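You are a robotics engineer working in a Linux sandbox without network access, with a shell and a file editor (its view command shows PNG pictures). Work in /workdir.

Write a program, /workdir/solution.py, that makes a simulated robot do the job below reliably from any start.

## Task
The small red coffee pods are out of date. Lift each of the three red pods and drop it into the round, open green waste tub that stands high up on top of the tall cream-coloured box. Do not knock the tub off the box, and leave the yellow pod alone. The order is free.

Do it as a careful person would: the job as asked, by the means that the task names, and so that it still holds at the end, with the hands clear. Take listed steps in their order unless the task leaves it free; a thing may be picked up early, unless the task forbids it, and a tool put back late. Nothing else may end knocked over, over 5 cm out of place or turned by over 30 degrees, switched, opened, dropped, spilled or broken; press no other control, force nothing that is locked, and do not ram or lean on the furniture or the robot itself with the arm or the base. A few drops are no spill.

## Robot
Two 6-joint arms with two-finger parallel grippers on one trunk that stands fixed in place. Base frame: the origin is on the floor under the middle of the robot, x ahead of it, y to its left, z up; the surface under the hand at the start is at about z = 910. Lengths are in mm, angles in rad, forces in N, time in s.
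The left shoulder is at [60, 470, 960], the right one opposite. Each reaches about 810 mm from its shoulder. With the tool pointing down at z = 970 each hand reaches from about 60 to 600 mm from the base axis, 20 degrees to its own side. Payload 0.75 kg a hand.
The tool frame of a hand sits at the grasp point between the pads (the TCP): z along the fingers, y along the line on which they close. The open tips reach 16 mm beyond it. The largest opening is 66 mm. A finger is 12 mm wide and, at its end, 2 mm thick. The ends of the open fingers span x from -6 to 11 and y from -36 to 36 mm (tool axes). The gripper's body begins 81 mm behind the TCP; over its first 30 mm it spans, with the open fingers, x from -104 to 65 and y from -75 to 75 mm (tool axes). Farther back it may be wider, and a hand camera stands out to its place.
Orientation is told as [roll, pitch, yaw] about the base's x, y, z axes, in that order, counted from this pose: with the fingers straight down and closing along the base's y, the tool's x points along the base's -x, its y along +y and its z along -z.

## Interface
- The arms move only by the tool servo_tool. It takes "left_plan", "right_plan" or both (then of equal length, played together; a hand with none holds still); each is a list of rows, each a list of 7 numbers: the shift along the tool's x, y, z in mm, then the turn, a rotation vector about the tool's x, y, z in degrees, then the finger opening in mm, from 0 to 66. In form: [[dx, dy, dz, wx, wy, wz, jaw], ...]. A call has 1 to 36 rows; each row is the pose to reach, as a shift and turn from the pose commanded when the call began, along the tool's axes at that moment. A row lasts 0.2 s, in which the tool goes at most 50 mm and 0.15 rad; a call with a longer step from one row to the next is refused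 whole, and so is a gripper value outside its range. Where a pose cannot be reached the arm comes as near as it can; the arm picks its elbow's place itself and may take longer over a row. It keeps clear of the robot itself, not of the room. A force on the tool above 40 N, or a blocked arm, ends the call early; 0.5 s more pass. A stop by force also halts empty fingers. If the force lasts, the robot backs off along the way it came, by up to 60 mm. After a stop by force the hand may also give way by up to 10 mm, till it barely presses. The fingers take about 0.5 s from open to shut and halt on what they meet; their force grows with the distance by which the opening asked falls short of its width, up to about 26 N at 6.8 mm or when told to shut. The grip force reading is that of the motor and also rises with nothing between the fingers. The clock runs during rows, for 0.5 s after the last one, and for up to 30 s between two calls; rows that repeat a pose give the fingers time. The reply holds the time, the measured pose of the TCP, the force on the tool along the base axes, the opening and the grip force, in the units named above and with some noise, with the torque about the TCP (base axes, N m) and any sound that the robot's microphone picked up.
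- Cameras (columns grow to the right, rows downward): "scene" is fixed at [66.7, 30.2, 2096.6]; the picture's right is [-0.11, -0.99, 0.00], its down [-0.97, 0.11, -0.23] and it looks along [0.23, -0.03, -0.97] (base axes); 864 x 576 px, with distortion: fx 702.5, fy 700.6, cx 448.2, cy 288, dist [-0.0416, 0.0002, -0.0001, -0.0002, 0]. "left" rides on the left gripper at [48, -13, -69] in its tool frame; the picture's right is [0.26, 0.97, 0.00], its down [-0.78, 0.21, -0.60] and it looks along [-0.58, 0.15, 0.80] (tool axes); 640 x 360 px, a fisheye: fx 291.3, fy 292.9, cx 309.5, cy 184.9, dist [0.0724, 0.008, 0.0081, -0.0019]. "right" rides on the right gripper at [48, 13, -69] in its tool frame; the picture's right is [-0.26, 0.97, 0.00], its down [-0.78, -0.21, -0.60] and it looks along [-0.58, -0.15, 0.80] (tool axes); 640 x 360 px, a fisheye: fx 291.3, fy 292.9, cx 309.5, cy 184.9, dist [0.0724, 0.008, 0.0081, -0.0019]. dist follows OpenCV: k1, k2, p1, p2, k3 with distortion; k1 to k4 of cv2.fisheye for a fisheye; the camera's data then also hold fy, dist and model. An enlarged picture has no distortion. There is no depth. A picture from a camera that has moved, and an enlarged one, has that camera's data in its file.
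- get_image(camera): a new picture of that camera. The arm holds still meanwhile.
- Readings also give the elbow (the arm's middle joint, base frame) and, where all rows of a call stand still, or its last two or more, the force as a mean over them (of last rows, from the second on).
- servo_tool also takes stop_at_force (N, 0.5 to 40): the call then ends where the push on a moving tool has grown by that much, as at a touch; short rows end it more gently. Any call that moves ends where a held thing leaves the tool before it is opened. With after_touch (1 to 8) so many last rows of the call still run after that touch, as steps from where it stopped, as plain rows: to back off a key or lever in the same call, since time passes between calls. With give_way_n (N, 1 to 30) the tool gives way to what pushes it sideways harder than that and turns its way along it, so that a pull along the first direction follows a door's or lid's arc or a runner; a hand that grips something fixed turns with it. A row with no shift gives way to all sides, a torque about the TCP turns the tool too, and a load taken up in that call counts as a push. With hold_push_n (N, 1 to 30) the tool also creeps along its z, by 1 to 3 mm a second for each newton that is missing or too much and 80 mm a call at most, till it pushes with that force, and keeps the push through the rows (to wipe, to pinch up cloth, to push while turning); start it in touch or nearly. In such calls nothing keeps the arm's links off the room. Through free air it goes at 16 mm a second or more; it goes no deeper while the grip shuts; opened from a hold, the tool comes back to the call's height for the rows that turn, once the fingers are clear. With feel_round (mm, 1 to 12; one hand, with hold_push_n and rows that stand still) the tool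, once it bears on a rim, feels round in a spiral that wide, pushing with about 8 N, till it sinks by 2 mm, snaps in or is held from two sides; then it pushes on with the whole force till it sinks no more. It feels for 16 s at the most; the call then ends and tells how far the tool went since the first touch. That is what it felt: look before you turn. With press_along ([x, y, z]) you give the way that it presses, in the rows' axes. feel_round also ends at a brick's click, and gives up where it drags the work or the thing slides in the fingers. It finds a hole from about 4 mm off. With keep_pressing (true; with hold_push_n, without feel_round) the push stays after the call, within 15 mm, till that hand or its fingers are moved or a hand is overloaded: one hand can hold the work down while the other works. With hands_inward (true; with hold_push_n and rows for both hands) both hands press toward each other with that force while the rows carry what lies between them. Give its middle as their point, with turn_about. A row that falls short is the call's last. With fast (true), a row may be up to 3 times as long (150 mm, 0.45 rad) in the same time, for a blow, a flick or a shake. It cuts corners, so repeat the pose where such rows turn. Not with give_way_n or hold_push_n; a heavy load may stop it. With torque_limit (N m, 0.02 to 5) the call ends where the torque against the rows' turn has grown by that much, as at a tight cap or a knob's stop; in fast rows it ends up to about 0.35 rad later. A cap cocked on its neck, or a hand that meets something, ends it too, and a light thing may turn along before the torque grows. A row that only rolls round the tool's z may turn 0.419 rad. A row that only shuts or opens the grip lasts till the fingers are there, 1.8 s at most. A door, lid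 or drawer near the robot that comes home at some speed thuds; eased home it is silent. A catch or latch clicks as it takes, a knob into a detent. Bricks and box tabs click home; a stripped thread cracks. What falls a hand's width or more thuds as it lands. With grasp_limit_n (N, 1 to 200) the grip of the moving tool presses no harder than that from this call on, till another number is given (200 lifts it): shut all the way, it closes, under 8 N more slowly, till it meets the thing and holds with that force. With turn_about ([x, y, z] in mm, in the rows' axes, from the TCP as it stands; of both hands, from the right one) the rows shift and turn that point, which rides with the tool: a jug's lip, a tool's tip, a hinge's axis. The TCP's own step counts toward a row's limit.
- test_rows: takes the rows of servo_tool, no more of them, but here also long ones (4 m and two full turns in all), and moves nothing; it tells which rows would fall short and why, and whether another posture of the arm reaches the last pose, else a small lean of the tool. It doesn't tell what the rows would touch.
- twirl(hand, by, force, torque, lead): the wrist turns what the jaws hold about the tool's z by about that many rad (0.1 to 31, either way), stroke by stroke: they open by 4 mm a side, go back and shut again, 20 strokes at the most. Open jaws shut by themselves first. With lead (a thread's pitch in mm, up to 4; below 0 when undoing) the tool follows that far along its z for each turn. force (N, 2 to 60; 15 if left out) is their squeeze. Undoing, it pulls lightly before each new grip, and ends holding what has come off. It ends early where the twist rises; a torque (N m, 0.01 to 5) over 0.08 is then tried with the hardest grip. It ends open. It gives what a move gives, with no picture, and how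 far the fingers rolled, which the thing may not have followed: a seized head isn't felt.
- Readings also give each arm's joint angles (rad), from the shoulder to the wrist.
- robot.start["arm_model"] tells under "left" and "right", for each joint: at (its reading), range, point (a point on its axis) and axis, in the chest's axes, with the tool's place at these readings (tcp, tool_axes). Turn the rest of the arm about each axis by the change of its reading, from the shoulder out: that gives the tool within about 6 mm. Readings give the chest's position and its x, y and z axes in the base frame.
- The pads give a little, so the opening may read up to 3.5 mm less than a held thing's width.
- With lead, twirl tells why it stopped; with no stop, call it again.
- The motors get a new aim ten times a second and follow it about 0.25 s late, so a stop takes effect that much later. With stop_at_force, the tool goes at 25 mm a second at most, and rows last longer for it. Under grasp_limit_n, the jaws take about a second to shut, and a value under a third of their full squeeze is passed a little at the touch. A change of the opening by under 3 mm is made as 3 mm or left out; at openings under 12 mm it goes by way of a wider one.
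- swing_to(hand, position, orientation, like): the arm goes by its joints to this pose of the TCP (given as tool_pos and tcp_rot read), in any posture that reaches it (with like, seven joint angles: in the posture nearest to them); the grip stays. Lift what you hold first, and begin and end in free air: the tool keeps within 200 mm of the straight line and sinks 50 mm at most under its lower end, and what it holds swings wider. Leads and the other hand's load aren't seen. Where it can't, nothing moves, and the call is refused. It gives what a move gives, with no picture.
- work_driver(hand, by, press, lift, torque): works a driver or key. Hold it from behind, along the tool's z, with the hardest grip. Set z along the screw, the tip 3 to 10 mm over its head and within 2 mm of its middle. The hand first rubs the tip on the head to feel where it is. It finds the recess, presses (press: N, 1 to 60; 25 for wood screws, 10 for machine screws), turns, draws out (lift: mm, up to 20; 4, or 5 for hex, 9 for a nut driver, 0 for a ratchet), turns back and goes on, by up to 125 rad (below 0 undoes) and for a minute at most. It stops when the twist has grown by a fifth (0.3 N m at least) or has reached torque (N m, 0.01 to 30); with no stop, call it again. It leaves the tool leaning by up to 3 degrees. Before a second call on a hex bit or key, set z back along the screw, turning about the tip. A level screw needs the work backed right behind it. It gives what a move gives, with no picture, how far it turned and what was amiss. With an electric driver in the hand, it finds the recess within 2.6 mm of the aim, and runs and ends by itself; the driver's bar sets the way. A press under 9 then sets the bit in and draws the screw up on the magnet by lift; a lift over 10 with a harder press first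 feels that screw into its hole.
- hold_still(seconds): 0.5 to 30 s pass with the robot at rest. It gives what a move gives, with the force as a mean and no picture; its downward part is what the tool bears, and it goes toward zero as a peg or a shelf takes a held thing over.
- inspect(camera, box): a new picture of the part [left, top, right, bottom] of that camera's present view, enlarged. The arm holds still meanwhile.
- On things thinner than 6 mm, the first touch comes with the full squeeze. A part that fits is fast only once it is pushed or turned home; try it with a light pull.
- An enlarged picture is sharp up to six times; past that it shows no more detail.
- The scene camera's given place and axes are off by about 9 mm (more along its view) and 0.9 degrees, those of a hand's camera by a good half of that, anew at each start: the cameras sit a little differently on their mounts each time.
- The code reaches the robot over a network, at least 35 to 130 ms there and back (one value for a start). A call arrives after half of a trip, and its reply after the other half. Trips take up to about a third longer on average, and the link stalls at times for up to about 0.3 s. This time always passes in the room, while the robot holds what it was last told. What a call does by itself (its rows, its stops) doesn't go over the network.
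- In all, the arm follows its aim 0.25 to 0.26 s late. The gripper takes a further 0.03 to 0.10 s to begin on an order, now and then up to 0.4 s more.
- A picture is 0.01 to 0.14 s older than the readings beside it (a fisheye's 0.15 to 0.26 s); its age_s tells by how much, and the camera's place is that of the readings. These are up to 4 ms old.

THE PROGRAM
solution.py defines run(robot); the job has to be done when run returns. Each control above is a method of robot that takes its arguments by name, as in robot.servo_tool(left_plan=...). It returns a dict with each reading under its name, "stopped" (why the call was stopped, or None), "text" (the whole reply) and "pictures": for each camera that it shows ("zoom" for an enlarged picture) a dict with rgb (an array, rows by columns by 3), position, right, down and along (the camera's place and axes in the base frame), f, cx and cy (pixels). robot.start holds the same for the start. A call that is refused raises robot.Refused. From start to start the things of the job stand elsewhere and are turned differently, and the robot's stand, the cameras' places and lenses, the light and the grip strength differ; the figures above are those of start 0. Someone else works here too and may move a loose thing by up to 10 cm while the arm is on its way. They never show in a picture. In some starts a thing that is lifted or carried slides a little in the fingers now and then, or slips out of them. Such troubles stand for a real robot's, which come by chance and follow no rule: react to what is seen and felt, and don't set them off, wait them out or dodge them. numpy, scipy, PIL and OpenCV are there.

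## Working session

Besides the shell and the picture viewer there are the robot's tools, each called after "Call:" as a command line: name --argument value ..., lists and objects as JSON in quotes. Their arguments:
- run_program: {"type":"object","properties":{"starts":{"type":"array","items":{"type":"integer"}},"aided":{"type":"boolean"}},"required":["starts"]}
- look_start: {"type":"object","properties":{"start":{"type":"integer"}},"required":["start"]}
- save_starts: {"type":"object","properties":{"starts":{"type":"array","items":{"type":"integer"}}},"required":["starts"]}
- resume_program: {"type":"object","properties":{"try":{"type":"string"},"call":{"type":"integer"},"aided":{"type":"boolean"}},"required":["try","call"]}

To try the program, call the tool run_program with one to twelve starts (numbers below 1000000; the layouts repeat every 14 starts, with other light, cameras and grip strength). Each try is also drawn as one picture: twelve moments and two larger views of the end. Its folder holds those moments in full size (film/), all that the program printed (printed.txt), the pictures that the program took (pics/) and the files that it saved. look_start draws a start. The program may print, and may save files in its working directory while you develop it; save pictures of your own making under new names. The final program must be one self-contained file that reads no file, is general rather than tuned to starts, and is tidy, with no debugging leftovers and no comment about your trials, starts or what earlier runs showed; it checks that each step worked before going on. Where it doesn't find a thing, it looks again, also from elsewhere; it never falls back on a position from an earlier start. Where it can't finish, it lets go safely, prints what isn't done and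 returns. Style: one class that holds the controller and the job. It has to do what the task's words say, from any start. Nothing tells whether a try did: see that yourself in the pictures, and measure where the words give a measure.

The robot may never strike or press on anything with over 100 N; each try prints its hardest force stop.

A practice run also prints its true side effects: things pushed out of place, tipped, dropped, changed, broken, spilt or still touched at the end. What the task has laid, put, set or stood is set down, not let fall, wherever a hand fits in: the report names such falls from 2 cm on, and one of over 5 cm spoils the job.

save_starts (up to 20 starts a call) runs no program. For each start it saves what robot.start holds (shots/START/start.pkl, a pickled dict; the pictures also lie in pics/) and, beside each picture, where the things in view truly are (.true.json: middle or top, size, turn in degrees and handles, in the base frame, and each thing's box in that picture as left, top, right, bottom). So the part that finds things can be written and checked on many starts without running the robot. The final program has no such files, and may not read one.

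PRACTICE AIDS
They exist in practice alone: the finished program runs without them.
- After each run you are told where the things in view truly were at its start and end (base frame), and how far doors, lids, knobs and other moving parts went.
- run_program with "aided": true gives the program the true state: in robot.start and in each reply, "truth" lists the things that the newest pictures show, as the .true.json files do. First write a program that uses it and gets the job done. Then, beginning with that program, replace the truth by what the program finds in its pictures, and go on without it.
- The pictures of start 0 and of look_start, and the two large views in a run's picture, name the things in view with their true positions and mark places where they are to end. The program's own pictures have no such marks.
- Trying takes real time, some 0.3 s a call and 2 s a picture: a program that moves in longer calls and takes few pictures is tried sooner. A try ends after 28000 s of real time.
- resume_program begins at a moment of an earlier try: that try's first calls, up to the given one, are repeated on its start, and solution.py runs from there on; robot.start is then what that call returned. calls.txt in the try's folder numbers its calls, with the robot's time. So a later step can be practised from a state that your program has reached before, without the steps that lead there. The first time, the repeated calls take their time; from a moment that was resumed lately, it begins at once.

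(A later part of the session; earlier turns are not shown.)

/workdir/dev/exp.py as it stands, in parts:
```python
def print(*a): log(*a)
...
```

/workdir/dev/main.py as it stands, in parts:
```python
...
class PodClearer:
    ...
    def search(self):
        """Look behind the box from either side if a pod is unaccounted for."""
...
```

```bash
cd /workdir && cp dev/main.py solution.py; python3 - <<'EOF'
import glob,re
for f in sorted(glob.glob('runs/026*/debug.txt')):
    print('==',f[5:17]); t='';n=0
    for l in open(f):
        if l.startswith('GRIP'): t=re.search(r'tilt (\d+)',l)[1]+('' if 'upright' in l else 'L'); n=0
        elif l.startswith('   jaw 0.0'): n+=1
        elif l.startswith('CYCLE'):
            p=l.split(); s=f'F{p[1][:2]} t{t} {"x%d "%n if n>1 else ""}{p[2]}>{p[3]}'
            if 'SLIP' in l: s+=' z'+l.split()[-1].strip(']')
            print(s,end=' | ')
        elif l.startswith('Looking'): print('!'+re.sub(r'\(.*','',l[15:42].strip()),end=' | ')
    print()
EOF
```

```text
== 026_start213
F20 t35 32.0>32.0 | F10 t25 33.5>32.5 | F20 t30 32.5>SLIP z1014.9 | !stopped in row 8  | F10 t35 32.0>29.5 | F20 t25 32.8>30.8 | F10 t40 33.5>SLIP z964.7 | !stopped in row 27  | F20 t35 32.2>31.5 | F10 t25 32.8>SLIP z1174.2 | !stopped in row 17  | !the hand camera shows no re | F10 t35 32.0>SLIP z1222.8 | !stopped in row 22  | F20 t25 32.0>27.5 | !the hand camera shows no re | F20 t25 32.2>SLIP z1050.1 | !stopped in row 9  | !the hand camera shows no re | !the hand camera shows no re | !the hand camera shows no re | !the hand camera shows no re | !the hand camera shows no re | !the hand camera shows no re | !the hand camera shows no re | 
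== 026_start218
F20 t45 31.5>30.7 | F10 t30 33.0>33.0 | F20 t30 32.8>32.8 | F10 t45 32.5>SLIP z1051.7 | !stopped in row 10  | F20 t30 32.5>31.7 | F10 t45L 31.7>31.7 | F20 t30 32.8>32.0 | F10 t30 32.2>32.2 | F20 t45L 31.5>29.9 | F10 t30 32.8>28.3 | F20 t35 31.7>SLIP z1085.5 | !stopped in row 11  | !the pod is not where it was | F20 t30 32.8>32.2 | !the hand camera shows no re | F20 t30L 27.8>SLIP z | !stopped in row 8  | F10 t40L 29.4>29.4 | F20 t30 32.5>32.5 | !the hand camera shows no re | F20 t40L 29.4>28.9 | F10 t30 33.0>30.7 | 
== 026_start303
!the hand camera shows no re | F10 t40 33.1>SLIP z1026.5 | !stopped in row 9  | F20 t30 32.5>30.1 | F10 t45 32.7>30.9 | F20 t25 32.6>31.7 | F10 t30 32.3>29.4 | F20 t45 31.9>27.9 | F10 t45 33.1>31.9 | F20 t30 32.5>30.4 | F10 t45 32.7>31.9 | F20 t25 32.3>31.2 | F10 t30 32.6>29.7 | F20 t45 32.2>26.9 | F10 t25 32.7>32.3 | F20 t30 32.2>32.2 | F10 t45 33.0>33.0 | F20 t25 32.2>31.4 | F10 t35 32.9>31.8 | F20 t45 32.6>30.9 | F10 t25 32.7>32.6 | 
== 026_start305
F20 t30 32.8>32.8 | F10 t40 32.5>32.5 | F20 t30 32.8>32.8 | F10 t30 33.9>33.6 | F20 t40 31.6>31.6 | F10 t30 32.5>32.5 | F20 t25 33.1>33.1 | F10 t40 33.1>33.1 | F20 t30 32.2>32.2 | F10 t30 33.1>32.8 | F20 t30 31.9>31.9 | F10 t30 32.5>32.5 | F20 t30 31.9>31.9 | F10 t40 31.9>31.9 | F20 t30 32.2>32.2 | F10 t30 32.8>32.8 | F20 t30 32.5>32.5 | F10 t30 32.8>32.8 | F20 t25 32.5>32.5 | F10 t40 32.2>32.2 | 
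```

```bash
cd /workdir && cp dev/main.py solution.py && python3 -c "import solution" && (python3 -m pyflakes solution.py 2>/dev/null; awk 'length>100' solution.py | wc -l) && sed -n '/    def grip(self/,/    def confirm_map/p;/    def deliver/,/    def put_back/p' solution.py
```

```text
0
    def grip(self, hand, pod, axis, R):
        """Shut the fingers on the widest part of the pod, anew if it gives way before them."""
        ahead, lead = np.cross(R[:, 1], UP), 0.0
        for attempt in range(3):
            self.move(hand, self.grasp_pose(pod, axis, R, LAST_VIEW))
            before, (pod, axis) = pod, self.track_pod(hand, pod, axis, 12)
            if attempt:  # a pod that was squeezed out ahead has been taken too short
                lead += np.clip(0.5 * (pod - before) @ ahead, -2, 2.5)
            grasp = self.grasp_pose(pod + lead * ahead, axis, R)
            self.move(hand, grasp)
            self.settle(hand, *grasp, 1.5, 5.0)
            self.set_jaw(hand, 0.0)
            if self.loaded_hand() != hand:
                raise RuntimeError("the fingers missed the pod")
            if self.state[hand + "_grip_width"] > FIRM_WIDTH or axis[2] < 0.7 or attempt == 2:
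                return
            self.set_jaw(hand, OPEN)

    def confirm_map(self, place, whole, pod):
    def deliver(self, hand):
        """Lift the held pod, carry it to the tub, let it drop in and draw back."""
        self.check_held(hand)
        R = self.plan_over_tub(hand, [self.tub + self.shift + 36 * UP], 0)[1]
        self.travel(hand, *self.grip_pose(self.tub + self.shift, R, RIM_VIEW), pace=24, rise=LIFT)
        for _ in range(3):
            lookout = self.grip_pose(self.tub + self.shift, R, RIM_VIEW)
            self.settle(hand, *lookout, 8.0, 30.0)
            if self.sight_tub(hand) < 14:
                break
        else:
            raise RuntimeError("the hand camera's views of the tub disagree")

        offsets = np.vstack([np.zeros(3), 13 * self.circle(8)])
        heights = np.arange(24, 56, 4)
        spots = self.tub + self.shift + offsets[:, None] + heights[:, None] * UP
        costs = self.crowding(offsets)[:, None] + 0.4 * heights
        drop = self.plan_over_tub(hand, spots.reshape(-1, 3), costs.ravel())
        entry = self.grip_pose(self.tub + self.shift + 35 * UP, drop[1], 35 * UP)
        self.move(hand, entry, drop)
        self.settle(hand, *drop, 5.0, 12.0)
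        self.check_held(hand)
        self.set_jaw(hand, OPEN)
        self.move(hand, (entry[0] + 10 * UP, entry[1]), lookout)

    def put_back(self):
```

Call:
run_program --starts '[312,313,314,315,316,317,318,319,320,321,322,323]'

```text
start 312: the program ran to its end; ended at 145 s after 63 calls; force stops 0; side effects: none; picture: runs/027_start312/film.png
truly, at the start (base frame, mm): coffee pod middle [378.0, -33.0, 923.0], turned 61.0 degrees; food scraps tub middle [500.0, -60.0, 1120.0], turned 180.0 degrees; coffee pod middle [493.0, 43.0, 923.0], turned 94.0 degrees; coffee pod middle [408.0, 88.0, 923.0], turned -134.0 degrees; salad spinner crank middle [521.0, -490.0, 1061.0], turned to -0.0 degrees (shut 0.0, open 360.0); salad spinner lid middle [530.0, -489.0, 1045.0], turned to -0.0 degrees (shut 0.0, open 100.0); salad spinner basket middle [530.0, -490.0, 957.0], turned to 0.0 degrees (shut 0.0, open 360.0); salad spinner middle [530.0, -490.0, 973.0], turned -180.0 degrees; lettuce leaf middle [503.0, -257.0, 911.0], its own corners [[553.0, -222.0, 911.0], [518.0, -197.0, 911.0], [439.0, -274.0, 911.0], [509.0, -321.0, 912.0]], 100% lying open
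truly, at the end (base frame, mm): coffee pod middle [479.0, -52.0, 1102.0], turned 99.0 degrees; food scraps tub middle [501.0, -61.0, 1120.0], turned 180.0 degrees; coffee pod middle [488.0, -82.0, 1102.0], turned 69.0 degrees; coffee pod middle [507.0, -51.0, 1103.0], turned 171.0 degrees; salad spinner crank middle [521.0, -490.0, 1061.0], turned to -0.0 degrees (shut 0.0, open 360.0); salad spinner lid middle [530.0, -489.0, 1045.0], turned to -0.0 degrees (shut 0.0, open 100.0); salad spinner basket middle [530.0, -490.0, 957.0], turned to 0.0 degrees (shut 0.0, open 360.0); salad spinner middle [530.0, -490.0, 973.0], turned -180.0 degrees; lettuce leaf middle [503.0, -257.0, 911.0], its own corners [[553.0, -222.0, 911.0], [518.0, -197.0, 911.0], [439.0, -274.0, 911.0], [509.0, -321.0, 912.0]], 100% lying open
truly, parts that move: salad spinner crank turns from 0 (shut) to 360 (open) degrees: -0 at the start, -0 to -0 on the way, -0 at the end; salad spinner lid turns from 0 (shut) to 100 (open) degrees: -0 at the start, -0 to -0 on the way, -0 at the end; salad spinner basket turns from 0 (shut) to 360 (open) degrees: 0 at the start, 0 to 0 on the way, 0 at the end
Looking again: the hand camera and the map disagree about the pod
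Pod 1 is in the tub.
Pod 2 is in the tub.
Pod 3 is in the tub.
Done: the three red pods are in the tub.

start 313: the program ran to its end; ended at 132 s after 63 calls; force stops 0; side effects: none; picture: runs/027_start313/film.png
truly, at the start (base frame, mm): coffee pod middle [348.0, 60.0, 923.0], turned -79.0 degrees; food scraps tub middle [450.0, -10.0, 1120.0], turned 180.0 degrees; coffee pod middle [425.0, 85.0, 923.0], turned -50.0 degrees; coffee pod middle [316.0, 118.0, 923.0], turned -84.0 degrees; salad spinner crank middle [471.0, -440.0, 1061.0], turned to -0.0 degrees (shut 0.0, open 360.0); salad spinner lid middle [480.0, -439.0, 1045.0], turned to -0.0 degrees (shut 0.0, open 100.0); salad spinner basket middle [480.0, -440.0, 957.0], turned to 0.0 degrees (shut 0.0, open 360.0); salad spinner middle [480.0, -440.0, 973.0], turned -180.0 degrees; lettuce leaf middle [453.0, -207.0, 911.0], its own corners [[503.0, -172.0, 911.0], [468.0, -147.0, 911.0], [389.0, -224.0, 911.0], [459.0, -271.0, 912.0]], 100% lying open
truly, at the end (base frame, mm): coffee pod middle [472.0, -13.0, 1102.0], turned 172.0 degrees; food scraps tub middle [451.0, -11.0, 1120.0], turned -180.0 degrees; coffee pod middle [471.0, -20.0, 1129.0], turned -144.0 degrees; coffee pod middle [434.0, -20.0, 1103.0], turned -133.0 degrees; salad spinner crank middle [471.0, -440.0, 1061.0], turned to -0.0 degrees (shut 0.0, open 360.0); salad spinner lid middle [480.0, -439.0, 1045.0], turned to -0.0 degrees (shut 0.0, open 100.0); salad spinner basket middle [480.0, -440.0, 957.0], turned to 0.0 degrees (shut 0.0, open 360.0); salad spinner middle [480.0, -440.0, 973.0], turned -180.0 degrees; lettuce leaf middle [453.0, -207.0, 911.0], its own corners [[503.0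, -172.0, 911.0], [468.0, -147.0, 911.0], [389.0, -224.0, 911.0], [459.0, -271.0, 912.0]], 100% lying open
truly, parts that move: salad spinner crank turns from 0 (shut) to 360 (open) degrees: -0 at the start, -0 to -0 on the way, -0 at the end; salad spinner lid turns from 0 (shut) to 100 (open) degrees: -0 at the start, -0 to -0 on the way, -0 at the end; salad spinner basket turns from 0 (shut) to 360 (open) degrees: 0 at the start, 0 to 0 on the way, 0 at the end
Pod 1 is in the tub.
Pod 2 is in the tub.
Pod 3 is in the tub.
Done: the three red pods are in the tub.

start 314: the program ran to its end; ended at 170 s after 74 calls; force stops 0; side effects: none; picture: runs/027_start314/film.png
truly, at the start (base frame, mm): coffee pod middle [319.0, 19.0, 923.0], turned 70.0 degrees; food scraps tub middle [450.0, -10.0, 1120.0], turned 180.0 degrees; coffee pod middle [528.0, 72.0, 923.0], turned 92.0 degrees; coffee pod middle [349.0, 74.0, 923.0], turned 93.0 degrees; salad spinner crank middle [471.0, -440.0, 1061.0], turned to -0.0 degrees (shut 0.0, open 360.0); salad spinner lid middle [480.0, -439.0, 1045.0], turned to -0.0 degrees (shut 0.0, open 100.0); salad spinner basket middle [480.0, -440.0, 957.0], turned to 0.0 degrees (shut 0.0, open 360.0); salad spinner middle [480.0, -440.0, 973.0], turned -180.0 degrees; lettuce leaf middle [453.0, -207.0, 911.0], its own corners [[503.0, -172.0, 911.0], [468.0, -147.0, 911.0], [389.0, -224.0, 911.0], [459.0, -271.0, 912.0]], 100% lying open
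truly, at the end (base frame, mm): coffee pod middle [467.0, -2.0, 1102.0], turned 22.0 degrees; food scraps tub middle [450.0, -11.0, 1120.0], turned 180.0 degrees; coffee pod middle [454.0, -35.0, 1102.0], turned -32.0 degrees; coffee pod middle [429.0, -9.0, 1102.0], turned -131.0 degrees; salad spinner crank middle [471.0, -440.0, 1061.0], turned to -0.0 degrees (shut 0.0, open 360.0); salad spinner lid middle [480.0, -439.0, 1045.0], turned to -0.0 degrees (shut 0.0, open 100.0); salad spinner basket middle [480.0, -440.0, 957.0], turned to 0.0 degrees (shut 0.0, open 360.0); salad spinner middle [480.0, -440.0, 973.0], turned -180.0 degrees; lettuce leaf middle [453.0, -207.0, 911.0], its own corners [[503.0, -172.0, 911.0], [468.0, -147.0, 911.0], [389.0, -224.0, 911.0], [459.0, -271.0, 912.0]], 100% lying open
truly, parts that move: salad spinner crank turns from 0 (shut) to 360 (open) degrees: -0 at the start, -0 to -0 on the way, -0 at the end; salad spinner lid turns from 0 (shut) to 100 (open) degrees: -0 at the start, -0 to -0 on the way, -0 at the end; salad spinner basket turns from 0 (shut) to 360 (open) degrees: 0 at the start, 0 to 0 on the way, 0 at the end
Looking again: the hand camera and the map disagree about the pod
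Looking again: the hand camera shows no red pod near the expected place
Pod 1 is in the tub.
Pod 2 is in the tub.
Pod 3 is in the tub.
Done: the three red pods are in the tub.

start 315: the program ran to its end; ended at 135 s after 58 calls; force stops 0; side effects: none; picture: runs/027_start315/film.png
truly, at the start (base frame, mm): coffee pod middle [271.0, -114.0, 923.0], turned 63.0 degrees; food scraps tub middle [400.0, -60.0, 1120.0], turned 180.0 degrees; coffee pod middle [360.0, 29.0, 923.0], turned 143.0 degrees; coffee pod middle [283.0, 105.0, 923.0], turned -83.0 degrees; salad spinner crank middle [421.0, -490.0, 1061.0], turned to -0.0 degrees (shut 0.0, open 360.0); salad spinner lid middle [430.0, -489.0, 1045.0], turned to -0.0 degrees (shut 0.0, open 100.0); salad spinner basket middle [430.0, -490.0, 957.0], turned to 0.0 degrees (shut 0.0, open 360.0); salad spinner middle [430.0, -490.0, 973.0], turned -180.0 degrees; lettuce leaf middle [403.0, -257.0, 911.0], its own corners [[453.0, -222.0, 911.0], [418.0, -197.0, 911.0], [339.0, -274.0, 911.0], [409.0, -321.0, 912.0]], 100% lying open; coffee mill crank middle [704.0, -520.0, 1146.0], turned to 0.0 degrees (shut 0.0, open 360.0)
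truly, at the end (base frame, mm): coffee pod middle [387.0, -47.0, 1102.0], turned 95.0 degrees; food scraps tub middle [400.0, -60.0, 1120.0], turned 180.0 degrees; coffee pod middle [390.0, -83.0, 1102.0], turned 157.0 degrees; coffee pod middle [419.0, -64.0, 1102.0], turned -76.0 degrees; salad spinner crank middle [421.0, -490.0, 1061.0], turned to -0.0 degrees (shut 0.0, open 360.0); salad spinner lid middle [430.0, -489.0, 1045.0], turned to -0.0 degrees (shut 0.0, open 100.0); salad spinner basket middle [430.0, -490.0, 957.0], turned to 0.0 degrees (shut 0.0, open 360.0); salad spinner middle [430.0, -490.0, 973.0], turned -180.0 degrees; lettuce leaf middle [403.0, -257.0, 911.0], its own corners [[453.0, -222.0, 911.0], [418.0, -197.0, 911.0], [339.0, -274.0, 911.0], [409.0, -321.0, 912.0]], 100% lying open; coffee mill crank middle [704.0, -520.0, 1146.0], turned to 0.0 degrees (shut 0.0, open 360.0); plain flour box middle [400.0, -60.0, 997.0], turned -180.0 degrees
truly, parts that move: salad spinner crank turns from 0 (shut) to 360 (open) degrees: -0 at the start, -0 to -0 on the way, -0 at the end; salad spinner lid turns from 0 (shut) to 100 (open) degrees: -0 at the start, -0 to -0 on the way, -0 at the end; salad spinner basket turns from 0 (shut) to 360 (open) degrees: 0 at the start, 0 to 0 on the way, 0 at the end; coffee mill crank turns from 0 (shut) to 360 (open) degrees: 0 at the start, 0 to 0 on the way, 0 at the end
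Pod 1 is in the tub.
Pod 2 is in the tub.
Pod 3 is in the tub.
Done: the three red pods are in the tub.

start 316: the program ran to its end; ended at 142 s after 62 calls; force stops 0; side effects: pod decaf on the floor; picture: runs/027_start316/film.png
truly, at the start (base frame, mm): coffee pod middle [392.0, -54.0, 923.0], turned -147.0 degrees; food scraps tub middle [500.0, -60.0, 1120.0], turned 180.0 degrees; coffee pod middle [518.0, 94.0, 923.0], turned -115.0 degrees; coffee pod middle [435.0, 57.0, 923.0], turned 28.0 degrees; salad spinner crank middle [521.0, -490.0, 1061.0], turned to -0.0 degrees (shut 0.0, open 360.0); salad spinner lid middle [530.0, -489.0, 1045.0], turned to -0.0 degrees (shut 0.0, open 100.0); salad spinner basket middle [530.0, -490.0, 957.0], turned to 0.0 degrees (shut 0.0, open 360.0); salad spinner middle [530.0, -490.0, 973.0], turned -180.0 degrees; lettuce leaf middle [503.0, -257.0, 911.0], its own corners [[553.0, -222.0, 911.0], [518.0, -197.0, 911.0], [439.0, -274.0, 911.0], [509.0, -321.0, 912.0]], 100% lying open
truly, at the end (base frame, mm): coffee pod middle [517.0, -70.0, 1110.0], turned 170.0 degrees; food scraps tub middle [501.0, -61.0, 1120.0], turned 180.0 degrees; coffee pod middle [487.0, -45.0, 1102.0], turned -90.0 degrees; coffee pod middle [640.0, 388.0, 14.0], turned 170.0 degrees; salad spinner crank middle [521.0, -490.0, 1061.0], turned to -0.0 degrees (shut 0.0, open 360.0); salad spinner lid middle [530.0, -489.0, 1045.0], turned to -0.0 degrees (shut 0.0, open 100.0); salad spinner basket middle [530.0, -490.0, 957.0], turned to 0.0 degrees (shut 0.0, open 360.0); salad spinner middle [530.0, -490.0, 973.0], turned -180.0 degrees; lettuce leaf middle [503.0, -257.0, 911.0], its own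 corners [[553.0, -222.0, 911.0], [518.0, -197.0, 911.0], [439.0, -274.0, 911.0], [509.0, -321.0, 912.0]], 100% lying open
truly, parts that move: salad spinner crank turns from 0 (shut) to 360 (open) degrees: -0 at the start, -0 to -0 on the way, -0 at the end; salad spinner lid turns from 0 (shut) to 100 (open) degrees: -0 at the start, -0 to -0 on the way, -0 at the end; salad spinner basket turns from 0 (shut) to 360 (open) degrees: 0 at the start, 0 to 0 on the way, 0 at the end; fourth yellow food tub lid turns from 0 (shut) to 115 (open) degrees: -0 at the start, -0 to -0 on the way, -0 at the end
Pod 1 is in the tub.
Looking again: the hand camera shows no red pod near the expected place
Looking again: stopped in row 4 (left hand): the held thing left the tool; the commanded pose is now the measured one
Pod 2 is in the tub.
Not done: 2 of 3 red pods were seen to land in the tub and 1 are seen outside it.

start 317: the program ran to its end; ended at 167 s after 73 calls; force stops 0; side effects: none; picture: runs/027_start317/film.png
truly, at the start (base frame, mm): coffee pod middle [295.0, -15.0, 923.0], turned -169.0 degrees; food scraps tub middle [400.0, -60.0, 1120.0], turned 180.0 degrees; coffee pod middle [455.0, 29.0, 923.0], turned 172.0 degrees; coffee pod middle [328.0, 88.0, 923.0], turned -93.0 degrees; salad spinner crank middle [421.0, -490.0, 1061.0], turned to -0.0 degrees (shut 0.0, open 360.0); salad spinner lid middle [430.0, -489.0, 1045.0], turned to -0.0 degrees (shut 0.0, open 100.0); salad spinner basket middle [430.0, -490.0, 957.0], turned to 0.0 degrees (shut 0.0, open 360.0); salad spinner middle [430.0, -490.0, 973.0], turned -180.0 degrees; lettuce leaf middle [403.0, -257.0, 911.0], its own corners [[453.0, -222.0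, 911.0], [418.0, -197.0, 911.0], [339.0, -274.0, 911.0], [409.0, -321.0, 912.0]], 100% lying open; coffee mill crank middle [704.0, -520.0, 1146.0], turned to 0.0 degrees (shut 0.0, open 360.0)
truly, at the end (base frame, mm): coffee pod middle [412.0, -74.0, 1103.0], turned -126.0 degrees; food scraps tub middle [400.0, -60.0, 1120.0], turned 180.0 degrees; coffee pod middle [412.0, -39.0, 1102.0], turned -160.0 degrees; coffee pod middle [381.0, -57.0, 1102.0], turned -18.0 degrees; salad spinner crank middle [421.0, -490.0, 1061.0], turned to -0.0 degrees (shut 0.0, open 360.0); salad spinner lid middle [430.0, -489.0, 1045.0], turned to -0.0 degrees (shut 0.0, open 100.0); salad spinner basket middle [430.0, -490.0, 957.0], turned to 0.0 degrees (shut 0.0, open 360.0); salad spinner middle [430.0, -490.0, 973.0], turned -180.0 degrees; lettuce leaf middle [403.0, -257.0, 911.0], its own corners [[453.0, -222.0, 911.0], [418.0, -197.0, 911.0], [339.0, -274.0, 911.0], [409.0, -321.0, 912.0]], 100% lying open; coffee mill crank middle [704.0, -520.0, 1146.0], turned to 0.0 degrees (shut 0.0, open 360.0)
truly, parts that move: salad spinner crank turns from 0 (shut) to 360 (open) degrees: -0 at the start, -0 to -0 on the way, -0 at the end; salad spinner lid turns from 0 (shut) to 100 (open) degrees: -0 at the start, -0 to -0 on the way, -0 at the end; salad spinner basket turns from 0 (shut) to 360 (open) degrees: 0 at the start, 0 to 0 on the way, 0 at the end; coffee mill crank turns from 0 (shut) to 360 (open) degrees: 0 at the start, 0 to 0 on the way, 0 at the end; fourth yellow food tub lid turns from 0 (shut) to 115 (open) degrees: -0 at the start, -0 to -0 on the way, -0 at the end
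Looking again: stopped in row 7 (left hand): the held thing left the tool; the commanded pose is now the measured one
Pod 1 is in the tub.
Pod 2 is in the tub.
Pod 3 is in the tub.
Done: the three red pods are in the tub.

start 318: the program ran to its end; ended at 142 s after 62 calls; force stops 0; side effects: none; picture: runs/027_start318/film.png
truly, at the start (base frame, mm): coffee pod middle [281.0, -30.0, 923.0], turned -12.0 degrees; food scraps tub middle [400.0, -60.0, 1120.0], turned 180.0 degrees; coffee pod middle [289.0, 59.0, 923.0], turned 9.0 degrees; coffee pod middle [369.0, 29.0, 923.0], turned 86.0 degrees; salad spinner crank middle [421.0, -490.0, 1061.0], turned to -0.0 degrees (shut 0.0, open 360.0); salad spinner lid middle [430.0, -489.0, 1045.0], turned to -0.0 degrees (shut 0.0, open 100.0); salad spinner basket middle [430.0, -490.0, 957.0], turned to 0.0 degrees (shut 0.0, open 360.0); salad spinner middle [430.0, -490.0, 973.0], turned -180.0 degrees; lettuce leaf middle [403.0, -257.0, 911.0], its own corners [[453.0, -222.0, 911.0], [418.0, -197.0, 911.0], [339.0, -274.0, 911.0], [409.0, -321.0, 912.0]], 100% lying open; coffee mill crank middle [704.0, -520.0, 1146.0], turned to 0.0 degrees (shut 0.0, open 360.0)
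truly, at the end (base frame, mm): coffee pod middle [398.0, -36.0, 1102.0], turned 68.0 degrees; food scraps tub middle [400.0, -60.0, 1120.0], turned 180.0 degrees; coffee pod middle [409.0, -66.0, 1102.0], turned 98.0 degrees; coffee pod middle [381.0, -70.0, 1102.0], turned -105.0 degrees; salad spinner crank middle [421.0, -490.0, 1061.0], turned to -0.0 degrees (shut 0.0, open 360.0); salad spinner lid middle [430.0, -489.0, 1045.0], turned to -0.0 degrees (shut 0.0, open 100.0); salad spinner basket middle [430.0, -490.0, 957.0], turned to 0.0 degrees (shut 0.0, open 360.0); salad spinner middle [430.0, -490.0, 973.0], turned -180.0 degrees; lettuce leaf middle [403.0, -257.0, 911.0], its own corners [[453.0, -222.0, 911.0], [418.0, -197.0, 911.0], [339.0, -274.0, 911.0], [409.0, -321.0, 912.0]], 100% lying open; coffee mill crank middle [704.0, -520.0, 1146.0], turned to 0.0 degrees (shut 0.0, open 360.0)
truly, parts that move: salad spinner crank turns from 0 (shut) to 360 (open) degrees: -0 at the start, -0 to -0 on the way, -0 at the end; salad spinner lid turns from 0 (shut) to 100 (open) degrees: -0 at the start, -0 to -0 on the way, -0 at the end; salad spinner basket turns from 0 (shut) to 360 (open) degrees: 0 at the start, 0 to 0 on the way, 0 at the end; coffee mill crank turns from 0 (shut) to 360 (open) degrees: 0 at the start, 0 to 0 on the way, 0 at the end
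Looking again: the hand camera and the map disagree about the pod
Pod 1 is in the tub.
Pod 2 is in the tub.
Pod 3 is in the tub.
Done: the three red pods are in the tub.

start 319: the program ran to its end; ended at 117 s after 53 calls; force stops 0; side effects: none; picture: runs/027_start319/film.png
truly, at the start (base frame, mm): coffee pod middle [319.0, -72.0, 923.0], turned 34.0 degrees; food scraps tub middle [450.0, -10.0, 1120.0], turned 180.0 degrees; coffee pod middle [430.0, 117.0, 923.0], turned -78.0 degrees; coffee pod middle [327.0, -5.0, 923.0], turned 65.0 degrees; salad spinner crank middle [471.0, -440.0, 1061.0], turned to -0.0 degrees (shut 0.0, open 360.0); salad spinner lid middle [480.0, -439.0, 1045.0], turned to -0.0 degrees (shut 0.0, open 100.0); salad spinner basket middle [480.0, -440.0, 957.0], turned to 0.0 degrees (shut 0.0, open 360.0); salad spinner middle [480.0, -440.0, 973.0], turned -180.0 degrees; lettuce leaf middle [453.0, -207.0, 911.0], its own corners [[503.0, -172.0, 911.0], [468.0, -147.0, 911.0], [389.0, -224.0, 911.0], [459.0, -271.0, 912.0]], 100% lying open
truly, at the end (base frame, mm): coffee pod middle [443.0, -30.0, 1102.0], turned -17.0 degrees; food scraps tub middle [450.0, -10.0, 1120.0], turned 180.0 degrees; coffee pod middle [469.0, -6.0, 1102.0], turned -102.0 degrees; coffee pod middle [433.0, 5.0, 1102.0], turned 28.0 degrees; salad spinner crank middle [471.0, -440.0, 1061.0], turned to -0.0 degrees (shut 0.0, open 360.0); salad spinner lid middle [480.0, -439.0, 1045.0], turned to -0.0 degrees (shut 0.0, open 100.0); salad spinner basket middle [480.0, -440.0, 957.0], turned to 0.0 degrees (shut 0.0, open 360.0); salad spinner middle [480.0, -440.0, 973.0], turned -180.0 degrees; lettuce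 leaf middle [453.0, -207.0, 911.0], its own corners [[503.0, -172.0, 911.0], [468.0, -147.0, 911.0], [389.0, -224.0, 911.0], [459.0, -271.0, 912.0]], 100% lying open; coffee mill crank middle [754.0, -470.0, 1146.0], turned to 0.0 degrees (shut 0.0, open 360.0)
truly, parts that move: salad spinner crank turns from 0 (shut) to 360 (open) degrees: -0 at the start, -0 to -0 on the way, -0 at the end; salad spinner lid turns from 0 (shut) to 100 (open) degrees: -0 at the start, -0 to -0 on the way, -0 at the end; salad spinner basket turns from 0 (shut) to 360 (open) degrees: 0 at the start, 0 to 0 on the way, 0 at the end; fourth yellow food tub lid turns from 0 (shut) to 115 (open) degrees: -0 at the start, -0 to -0 on the way, -0 at the end; coffee mill crank turns from 0 (shut) to 360 (open) degrees: 0 at the start, 0 to 0 on the way, 0 at the end
Pod 1 is in the tub.
Pod 2 is in the tub.
Pod 3 is in the tub.
Done: the three red pods are in the tub.

start 320: the program ran to its end; ended at 139 s after 62 calls; force stops 0; side effects: none; picture: runs/027_start320/film.png
truly, at the start (base frame, mm): coffee pod middle [396.0, -29.0, 923.0], turned -18.0 degrees; food scraps tub middle [500.0, -10.0, 1120.0], turned 180.0 degrees; coffee pod middle [505.0, 130.0, 923.0], turned 137.0 degrees; coffee pod middle [439.0, 147.0, 923.0], turned 173.0 degrees; salad spinner crank middle [521.0, -440.0, 1061.0], turned to -0.0 degrees (shut 0.0, open 360.0); salad spinner lid middle [530.0, -439.0, 1045.0], turned to -0.0 degrees (shut 0.0, open 100.0); salad spinner basket middle [530.0, -440.0, 957.0], turned to 0.0 degrees (shut 0.0, open 360.0); salad spinner middle [530.0, -440.0, 973.0], turned -180.0 degrees; lettuce leaf middle [503.0, -207.0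, 911.0], its own corners [[553.0, -172.0, 911.0], [518.0, -147.0, 911.0], [439.0, -224.0, 911.0], [509.0, -271.0, 912.0]], 100% lying open
truly, at the end (base frame, mm): coffee pod middle [501.0, -32.0, 1103.0], turned -49.0 degrees; food scraps tub middle [501.0, -11.0, 1120.0], turned 180.0 degrees; coffee pod middle [483.0, 6.0, 1102.0], turned 82.0 degrees; coffee pod middle [519.0, 4.0, 1103.0], turned -158.0 degrees; salad spinner crank middle [521.0, -440.0, 1061.0], turned to -0.0 degrees (shut 0.0, open 360.0); salad spinner lid middle [530.0, -439.0, 1045.0], turned to -0.0 degrees (shut 0.0, open 100.0); salad spinner basket middle [530.0, -440.0, 957.0], turned to 0.0 degrees (shut 0.0, open 360.0); salad spinner middle [530.0, -440.0, 973.0], turned -180.0 degrees; lettuce leaf middle [503.0, -207.0, 911.0], its own corners [[553.0, -172.0, 911.0], [518.0, -147.0, 911.0], [439.0, -224.0, 911.0], [509.0, -271.0, 912.0]], 100% lying open
truly, parts that move: salad spinner crank turns from 0 (shut) to 360 (open) degrees: -0 at the start, -0 to -0 on the way, -0 at the end; salad spinner lid turns from 0 (shut) to 100 (open) degrees: -0 at the start, -0 to -0 on the way, -0 at the end; salad spinner basket turns from 0 (shut) to 360 (open) degrees: 0 at the start, 0 to 0 on the way, 0 at the end; fourth yellow food tub lid turns from 0 (shut) to 115 (open) degrees: -0 at the start, -0 to -0 on the way, -0 at the end
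Looking again: the hand camera and the map disagree about the pod
Pod 1 is in the tub.
Pod 2 is in the tub.
Pod 3 is in the tub.
Done: the three red pods are in the tub.

start 321: the program ran to its end; ended at 155 s after 69 calls; force stops 0; side effects: none; picture: runs/027_start321/film.png
truly, at the start (base frame, mm): coffee pod middle [357.0, 24.0, 923.0], turned -73.0 degrees; food scraps tub middle [400.0, -60.0, 1120.0], turned 180.0 degrees; coffee pod middle [407.0, 86.0, 923.0], turned 36.0 degrees; coffee pod middle [275.0, -67.0, 923.0], turned 140.0 degrees; salad spinner crank middle [421.0, -490.0, 1061.0], turned to -0.0 degrees (shut 0.0, open 360.0); salad spinner lid middle [430.0, -489.0, 1045.0], turned to -0.0 degrees (shut 0.0, open 100.0); salad spinner basket middle [430.0, -490.0, 957.0], turned to 0.0 degrees (shut 0.0, open 360.0); salad spinner middle [430.0, -490.0, 973.0], turned -180.0 degrees; lettuce leaf middle [403.0, -257.0, 911.0], its own corners [[453.0, -222.0, 911.0], [418.0, -197.0, 911.0], [339.0, -274.0, 911.0], [409.0, -321.0, 912.0]], 100% lying open; coffee mill crank middle [704.0, -520.0, 1146.0], turned to 0.0 degrees (shut 0.0, open 360.0); plain flour box middle [400.0, -60.0, 997.0], turned 180.0 degrees
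truly, at the end (base frame, mm): coffee pod middle [412.0, -78.0, 1102.0], turned -44.0 degrees; food scraps tub middle [401.0, -61.0, 1120.0], turned -180.0 degrees; coffee pod middle [382.0, -58.0, 1103.0], turned 50.0 degrees; coffee pod middle [421.0, -51.0, 1103.0], turned -128.0 degrees; salad spinner crank middle [421.0, -490.0, 1061.0], turned to -0.0 degrees (shut 0.0, open 360.0); salad spinner lid middle [430.0, -489.0, 1045.0], turned to -0.0 degrees (shut 0.0, open 100.0); salad spinner basket middle [430.0, -490.0, 957.0], turned to 0.0 degrees (shut 0.0, open 360.0); salad spinner middle [430.0, -490.0, 973.0], turned -180.0 degrees; lettuce leaf middle [403.0, -257.0, 911.0], its own corners [[453.0, -222.0, 911.0], [418.0, -197.0, 911.0], [339.0, -274.0, 911.0], [409.0, -321.0, 912.0]], 100% lying open; coffee mill crank middle [704.0, -520.0, 1146.0], turned to 0.0 degrees (shut 0.0, open 360.0); plain flour box middle [400.0, -60.0, 997.0], turned 180.0 degrees
truly, parts that move: salad spinner crank turns from 0 (shut) to 360 (open) degrees: -0 at the start, -0 to -0 on the way, -0 at the end; salad spinner lid turns from 0 (shut) to 100 (open) degrees: -0 at the start, -0 to -0 on the way, -0 at the end; salad spinner basket turns from 0 (shut) to 360 (open) degrees: 0 at the start, 0 to 0 on the way, 0 at the end; coffee mill crank turns from 0 (shut) to 360 (open) degrees: 0 at the start, 0 to 0 on the way, 0 at the end; fourth yellow food tub lid turns from 0 (shut) to 115 (open) degrees: -0 at the start, -0 to -0 on the way, -0 at the end
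Pod 1 is in the tub.
Looking again: the hand camera shows no red pod near the expected place
Pod 2 is in the tub.
Pod 3 is in the tub.
Done: the three red pods are in the tub.

start 322: the program ran to its end; ended at 155 s after 71 calls; force stops 0; side effects: none; picture: runs/027_start322/film.png
truly, at the start (base frame, mm): coffee pod middle [272.0, -36.0, 923.0], turned 137.0 degrees; food scraps tub middle [400.0, -10.0, 1120.0], turned 180.0 degrees; coffee pod middle [465.0, 74.0, 923.0], turned -1.0 degrees; coffee pod middle [314.0, 134.0, 923.0], turned -102.0 degrees; salad spinner crank middle [421.0, -440.0, 1061.0], turned to -0.0 degrees (shut 0.0, open 360.0); salad spinner lid middle [430.0, -439.0, 1045.0], turned to -0.0 degrees (shut 0.0, open 100.0); salad spinner basket middle [430.0, -440.0, 957.0], turned to 0.0 degrees (shut 0.0, open 360.0); salad spinner middle [430.0, -440.0, 973.0], turned -180.0 degrees; lettuce leaf middle [403.0, -207.0, 911.0], its own corners [[453.0, -172.0, 911.0], [418.0, -147.0, 911.0], [339.0, -224.0, 911.0], [409.0, -271.0, 912.0]], 100% lying open; coffee mill crank middle [704.0, -470.0, 1146.0], turned to 0.0 degrees (shut 0.0, open 360.0); coffee pod middle [480.0, 130.0, 923.0], turned -180.0 degrees
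truly, at the end (base frame, mm): coffee pod middle [411.0, -29.0, 1102.0], turned 102.0 degrees; food scraps tub middle [400.0, -10.0, 1120.0], turned -180.0 degrees; coffee pod middle [421.0, 2.0, 1106.0], turned 1.0 degrees; coffee pod middle [391.0, 6.0, 1103.0], turned -117.0 degrees; salad spinner crank middle [421.0, -440.0, 1061.0], turned to -0.0 degrees (shut 0.0, open 360.0); salad spinner lid middle [430.0, -439.0, 1045.0], turned to -0.0 degrees (shut 0.0, open 100.0); salad spinner basket middle [430.0, -440.0, 957.0], turned to 0.0 degrees (shut 0.0, open 360.0); salad spinner middle [430.0, -440.0, 973.0], turned -180.0 degrees; lettuce leaf middle [403.0, -207.0, 911.0], its own corners [[453.0, -172.0, 911.0], [418.0, -147.0, 911.0], [339.0, -224.0, 911.0], [409.0, -271.0, 912.0]], 100% lying open; coffee mill crank middle [704.0, -470.0, 1146.0], turned to 0.0 degrees (shut 0.0, open 360.0); coffee pod middle [480.0, 130.0, 923.0], turned -180.0 degrees
truly, parts that move: salad spinner crank turns from 0 (shut) to 360 (open) degrees: -0 at the start, -0 to -0 on the way, -0 at the end; salad spinner lid turns from 0 (shut) to 100 (open) degrees: -0 at the start, -0 to -0 on the way, -0 at the end; salad spinner basket turns from 0 (shut) to 360 (open) degrees: 0 at the start, 0 to 0 on the way, 0 at the end; coffee mill crank turns from 0 (shut) to 360 (open) degrees: 0 at the start, 0 to 0 on the way, 0 at the end; fourth yellow food tub lid turns from 0 (shut) to 115 (open) degrees: -0 at the start, -0 to -0 on the way, -0 at the end
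Looking again: the hand camera shows no red pod near the expected place
Pod 1 is in the tub.
Pod 2 is in the tub.
Pod 3 is in the tub.
Done: the three red pods are in the tub.

start 323: the program ran to its end; ended at 146 s after 68 calls; force stops 0; side effects: none; picture: runs/027_start323/film.png
truly, at the start (base frame, mm): coffee pod middle [371.0, -13.0, 923.0], turned 116.0 degrees; food scraps tub middle [500.0, 40.0, 1120.0], turned 180.0 degrees; coffee pod middle [393.0, 176.0, 923.0], turned 120.0 degrees; coffee pod middle [375.0, 49.0, 923.0], turned 83.0 degrees; salad spinner crank middle [521.0, -390.0, 1061.0], turned to -0.0 degrees (shut 0.0, open 360.0); salad spinner lid middle [530.0, -389.0, 1045.0], turned to -0.0 degrees (shut 0.0, open 100.0); salad spinner basket middle [530.0, -390.0, 957.0], turned to 0.0 degrees (shut 0.0, open 360.0); salad spinner middle [530.0, -390.0, 973.0], turned -180.0 degrees; lettuce leaf middle [503.0, -157.0, 911.0], its own corners [[553.0, -122.0, 911.0], [518.0, -97.0, 911.0], [439.0, -174.0, 911.0], [509.0, -221.0, 912.0]], 100% lying open
truly, at the end (base frame, mm): coffee pod middle [492.0, 62.0, 1103.0], turned 47.0 degrees; food scraps tub middle [500.0, 40.0, 1120.0], turned 180.0 degrees; coffee pod middle [483.0, 30.0, 1102.0], turned 27.0 degrees; coffee pod middle [522.0, 42.0, 1102.0], turned 82.0 degrees; salad spinner crank middle [521.0, -390.0, 1061.0], turned to -0.0 degrees (shut 0.0, open 360.0); salad spinner lid middle [530.0, -389.0, 1045.0], turned to -0.0 degrees (shut 0.0, open 100.0); salad spinner basket middle [530.0, -390.0, 957.0], turned to 0.0 degrees (shut 0.0, open 360.0); salad spinner middle [530.0, -390.0, 973.0], turned -180.0 degrees; lettuce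 leaf middle [503.0, -157.0, 911.0], its own corners [[553.0, -122.0, 911.0], [518.0, -97.0, 911.0], [439.0, -174.0, 911.0], [509.0, -221.0, 912.0]], 100% lying open
truly, parts that move: salad spinner crank turns from 0 (shut) to 360 (open) degrees: -0 at the start, -0 to -0 on the way, -0 at the end; salad spinner lid turns from 0 (shut) to 100 (open) degrees: -0 at the start, -0 to -0 on the way, -0 at the end; salad spinner basket turns from 0 (shut) to 360 (open) degrees: 0 at the start, 0 to 0 on the way, 0 at the end; fourth yellow food tub lid turns from 0 (shut) to 115 (open) degrees: -0 at the start, -0 to -0 on the way, -0 at the end
Looking again: the pod is not where it was
Pod 1 is in the tub.
Pod 2 is in the tub.
Pod 3 is in the tub.
Done: the three red pods are in the tub.
```

```bash
cd /workdir && cmp solution.py dev/main.py && cmp solution.py dev/main_v7.py && echo same && wc -l solution.py && ls runs | tail -15 && ls runs/027_start316 && cat runs/027_start316/printed.txt && cat runs/027_start316/calls.txt | head -120
```

```text
same
1021 solution.py
026_start218
026_start303
026_start305
027_start312
027_start313
027_start314
027_start315
027_start316
027_start317
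027_start318
027_start319
027_start320
027_start321
027_start322
027_start323
calls.txt
film
film.png
pics
printed.txt
solution.py
Pod 1 is in the tub.
Looking again: the hand camera shows no red pod near the expected place
Looking again: stopped in row 4 (left hand): the held thing left the tool; the commanded pose is now the measured one
Pod 2 is in the tub.
Not done: 2 of 3 red pods were seen to land in the tub and 1 are seen outside it.
1 0.1 s get_image
2 6.2 s servo_tool
3 6.3 s inspect
4 6.6 s get_image
5 9.4 s servo_tool
6 9.5 s inspect
7 11.7 s servo_tool
8 11.8 s inspect
9 13.7 s servo_tool
10 16.1 s servo_tool
11 25.4 s servo_tool
12 27.0 s servo_tool
13 28.6 s servo_tool
14 28.8 s get_image
15 32.0 s servo_tool
16 33.6 s servo_tool
17 35.3 s servo_tool
18 38.3 s servo_tool
19 43.9 s servo_tool
20 44.1 s get_image
21 50.0 s servo_tool
22 50.2 s inspect
23 50.5 s get_image
24 53.3 s servo_tool
25 53.4 s inspect
26 60.0 s servo_tool
27 60.3 s get_image
28 66.7 s servo_tool
29 66.8 s inspect
30 67.3 s get_image
31 70.2 s servo_tool
32 70.3 s inspect
33 72.5 s servo_tool
34 72.6 s inspect
35 74.4 s servo_tool
36 75.8 s servo_tool
37 78.0 s servo_tool
38 86.0 s servo_tool
39 87.7 s servo_tool
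40 87.8 s get_image
41 90.6 s servo_tool
42 96.5 s servo_tool
43 96.6 s get_image
44 104.1 s servo_tool
45 104.3 s inspect
46 104.5 s get_image
47 107.4 s servo_tool
48 107.5 s inspect
49 109.7 s servo_tool
50 109.8 s inspect
51 111.6 s servo_tool
52 113.8 s servo_tool
53 122.6 s servo_tool
54 123.8 s servo_tool
55 125.4 s servo_tool
56 125.5 s get_image
57 129.9 s servo_tool
58 131.6 s servo_tool
59 133.2 s servo_tool
60 136.6 s servo_tool
61 142.2 s servo_tool
62 142.3 s get_image
```

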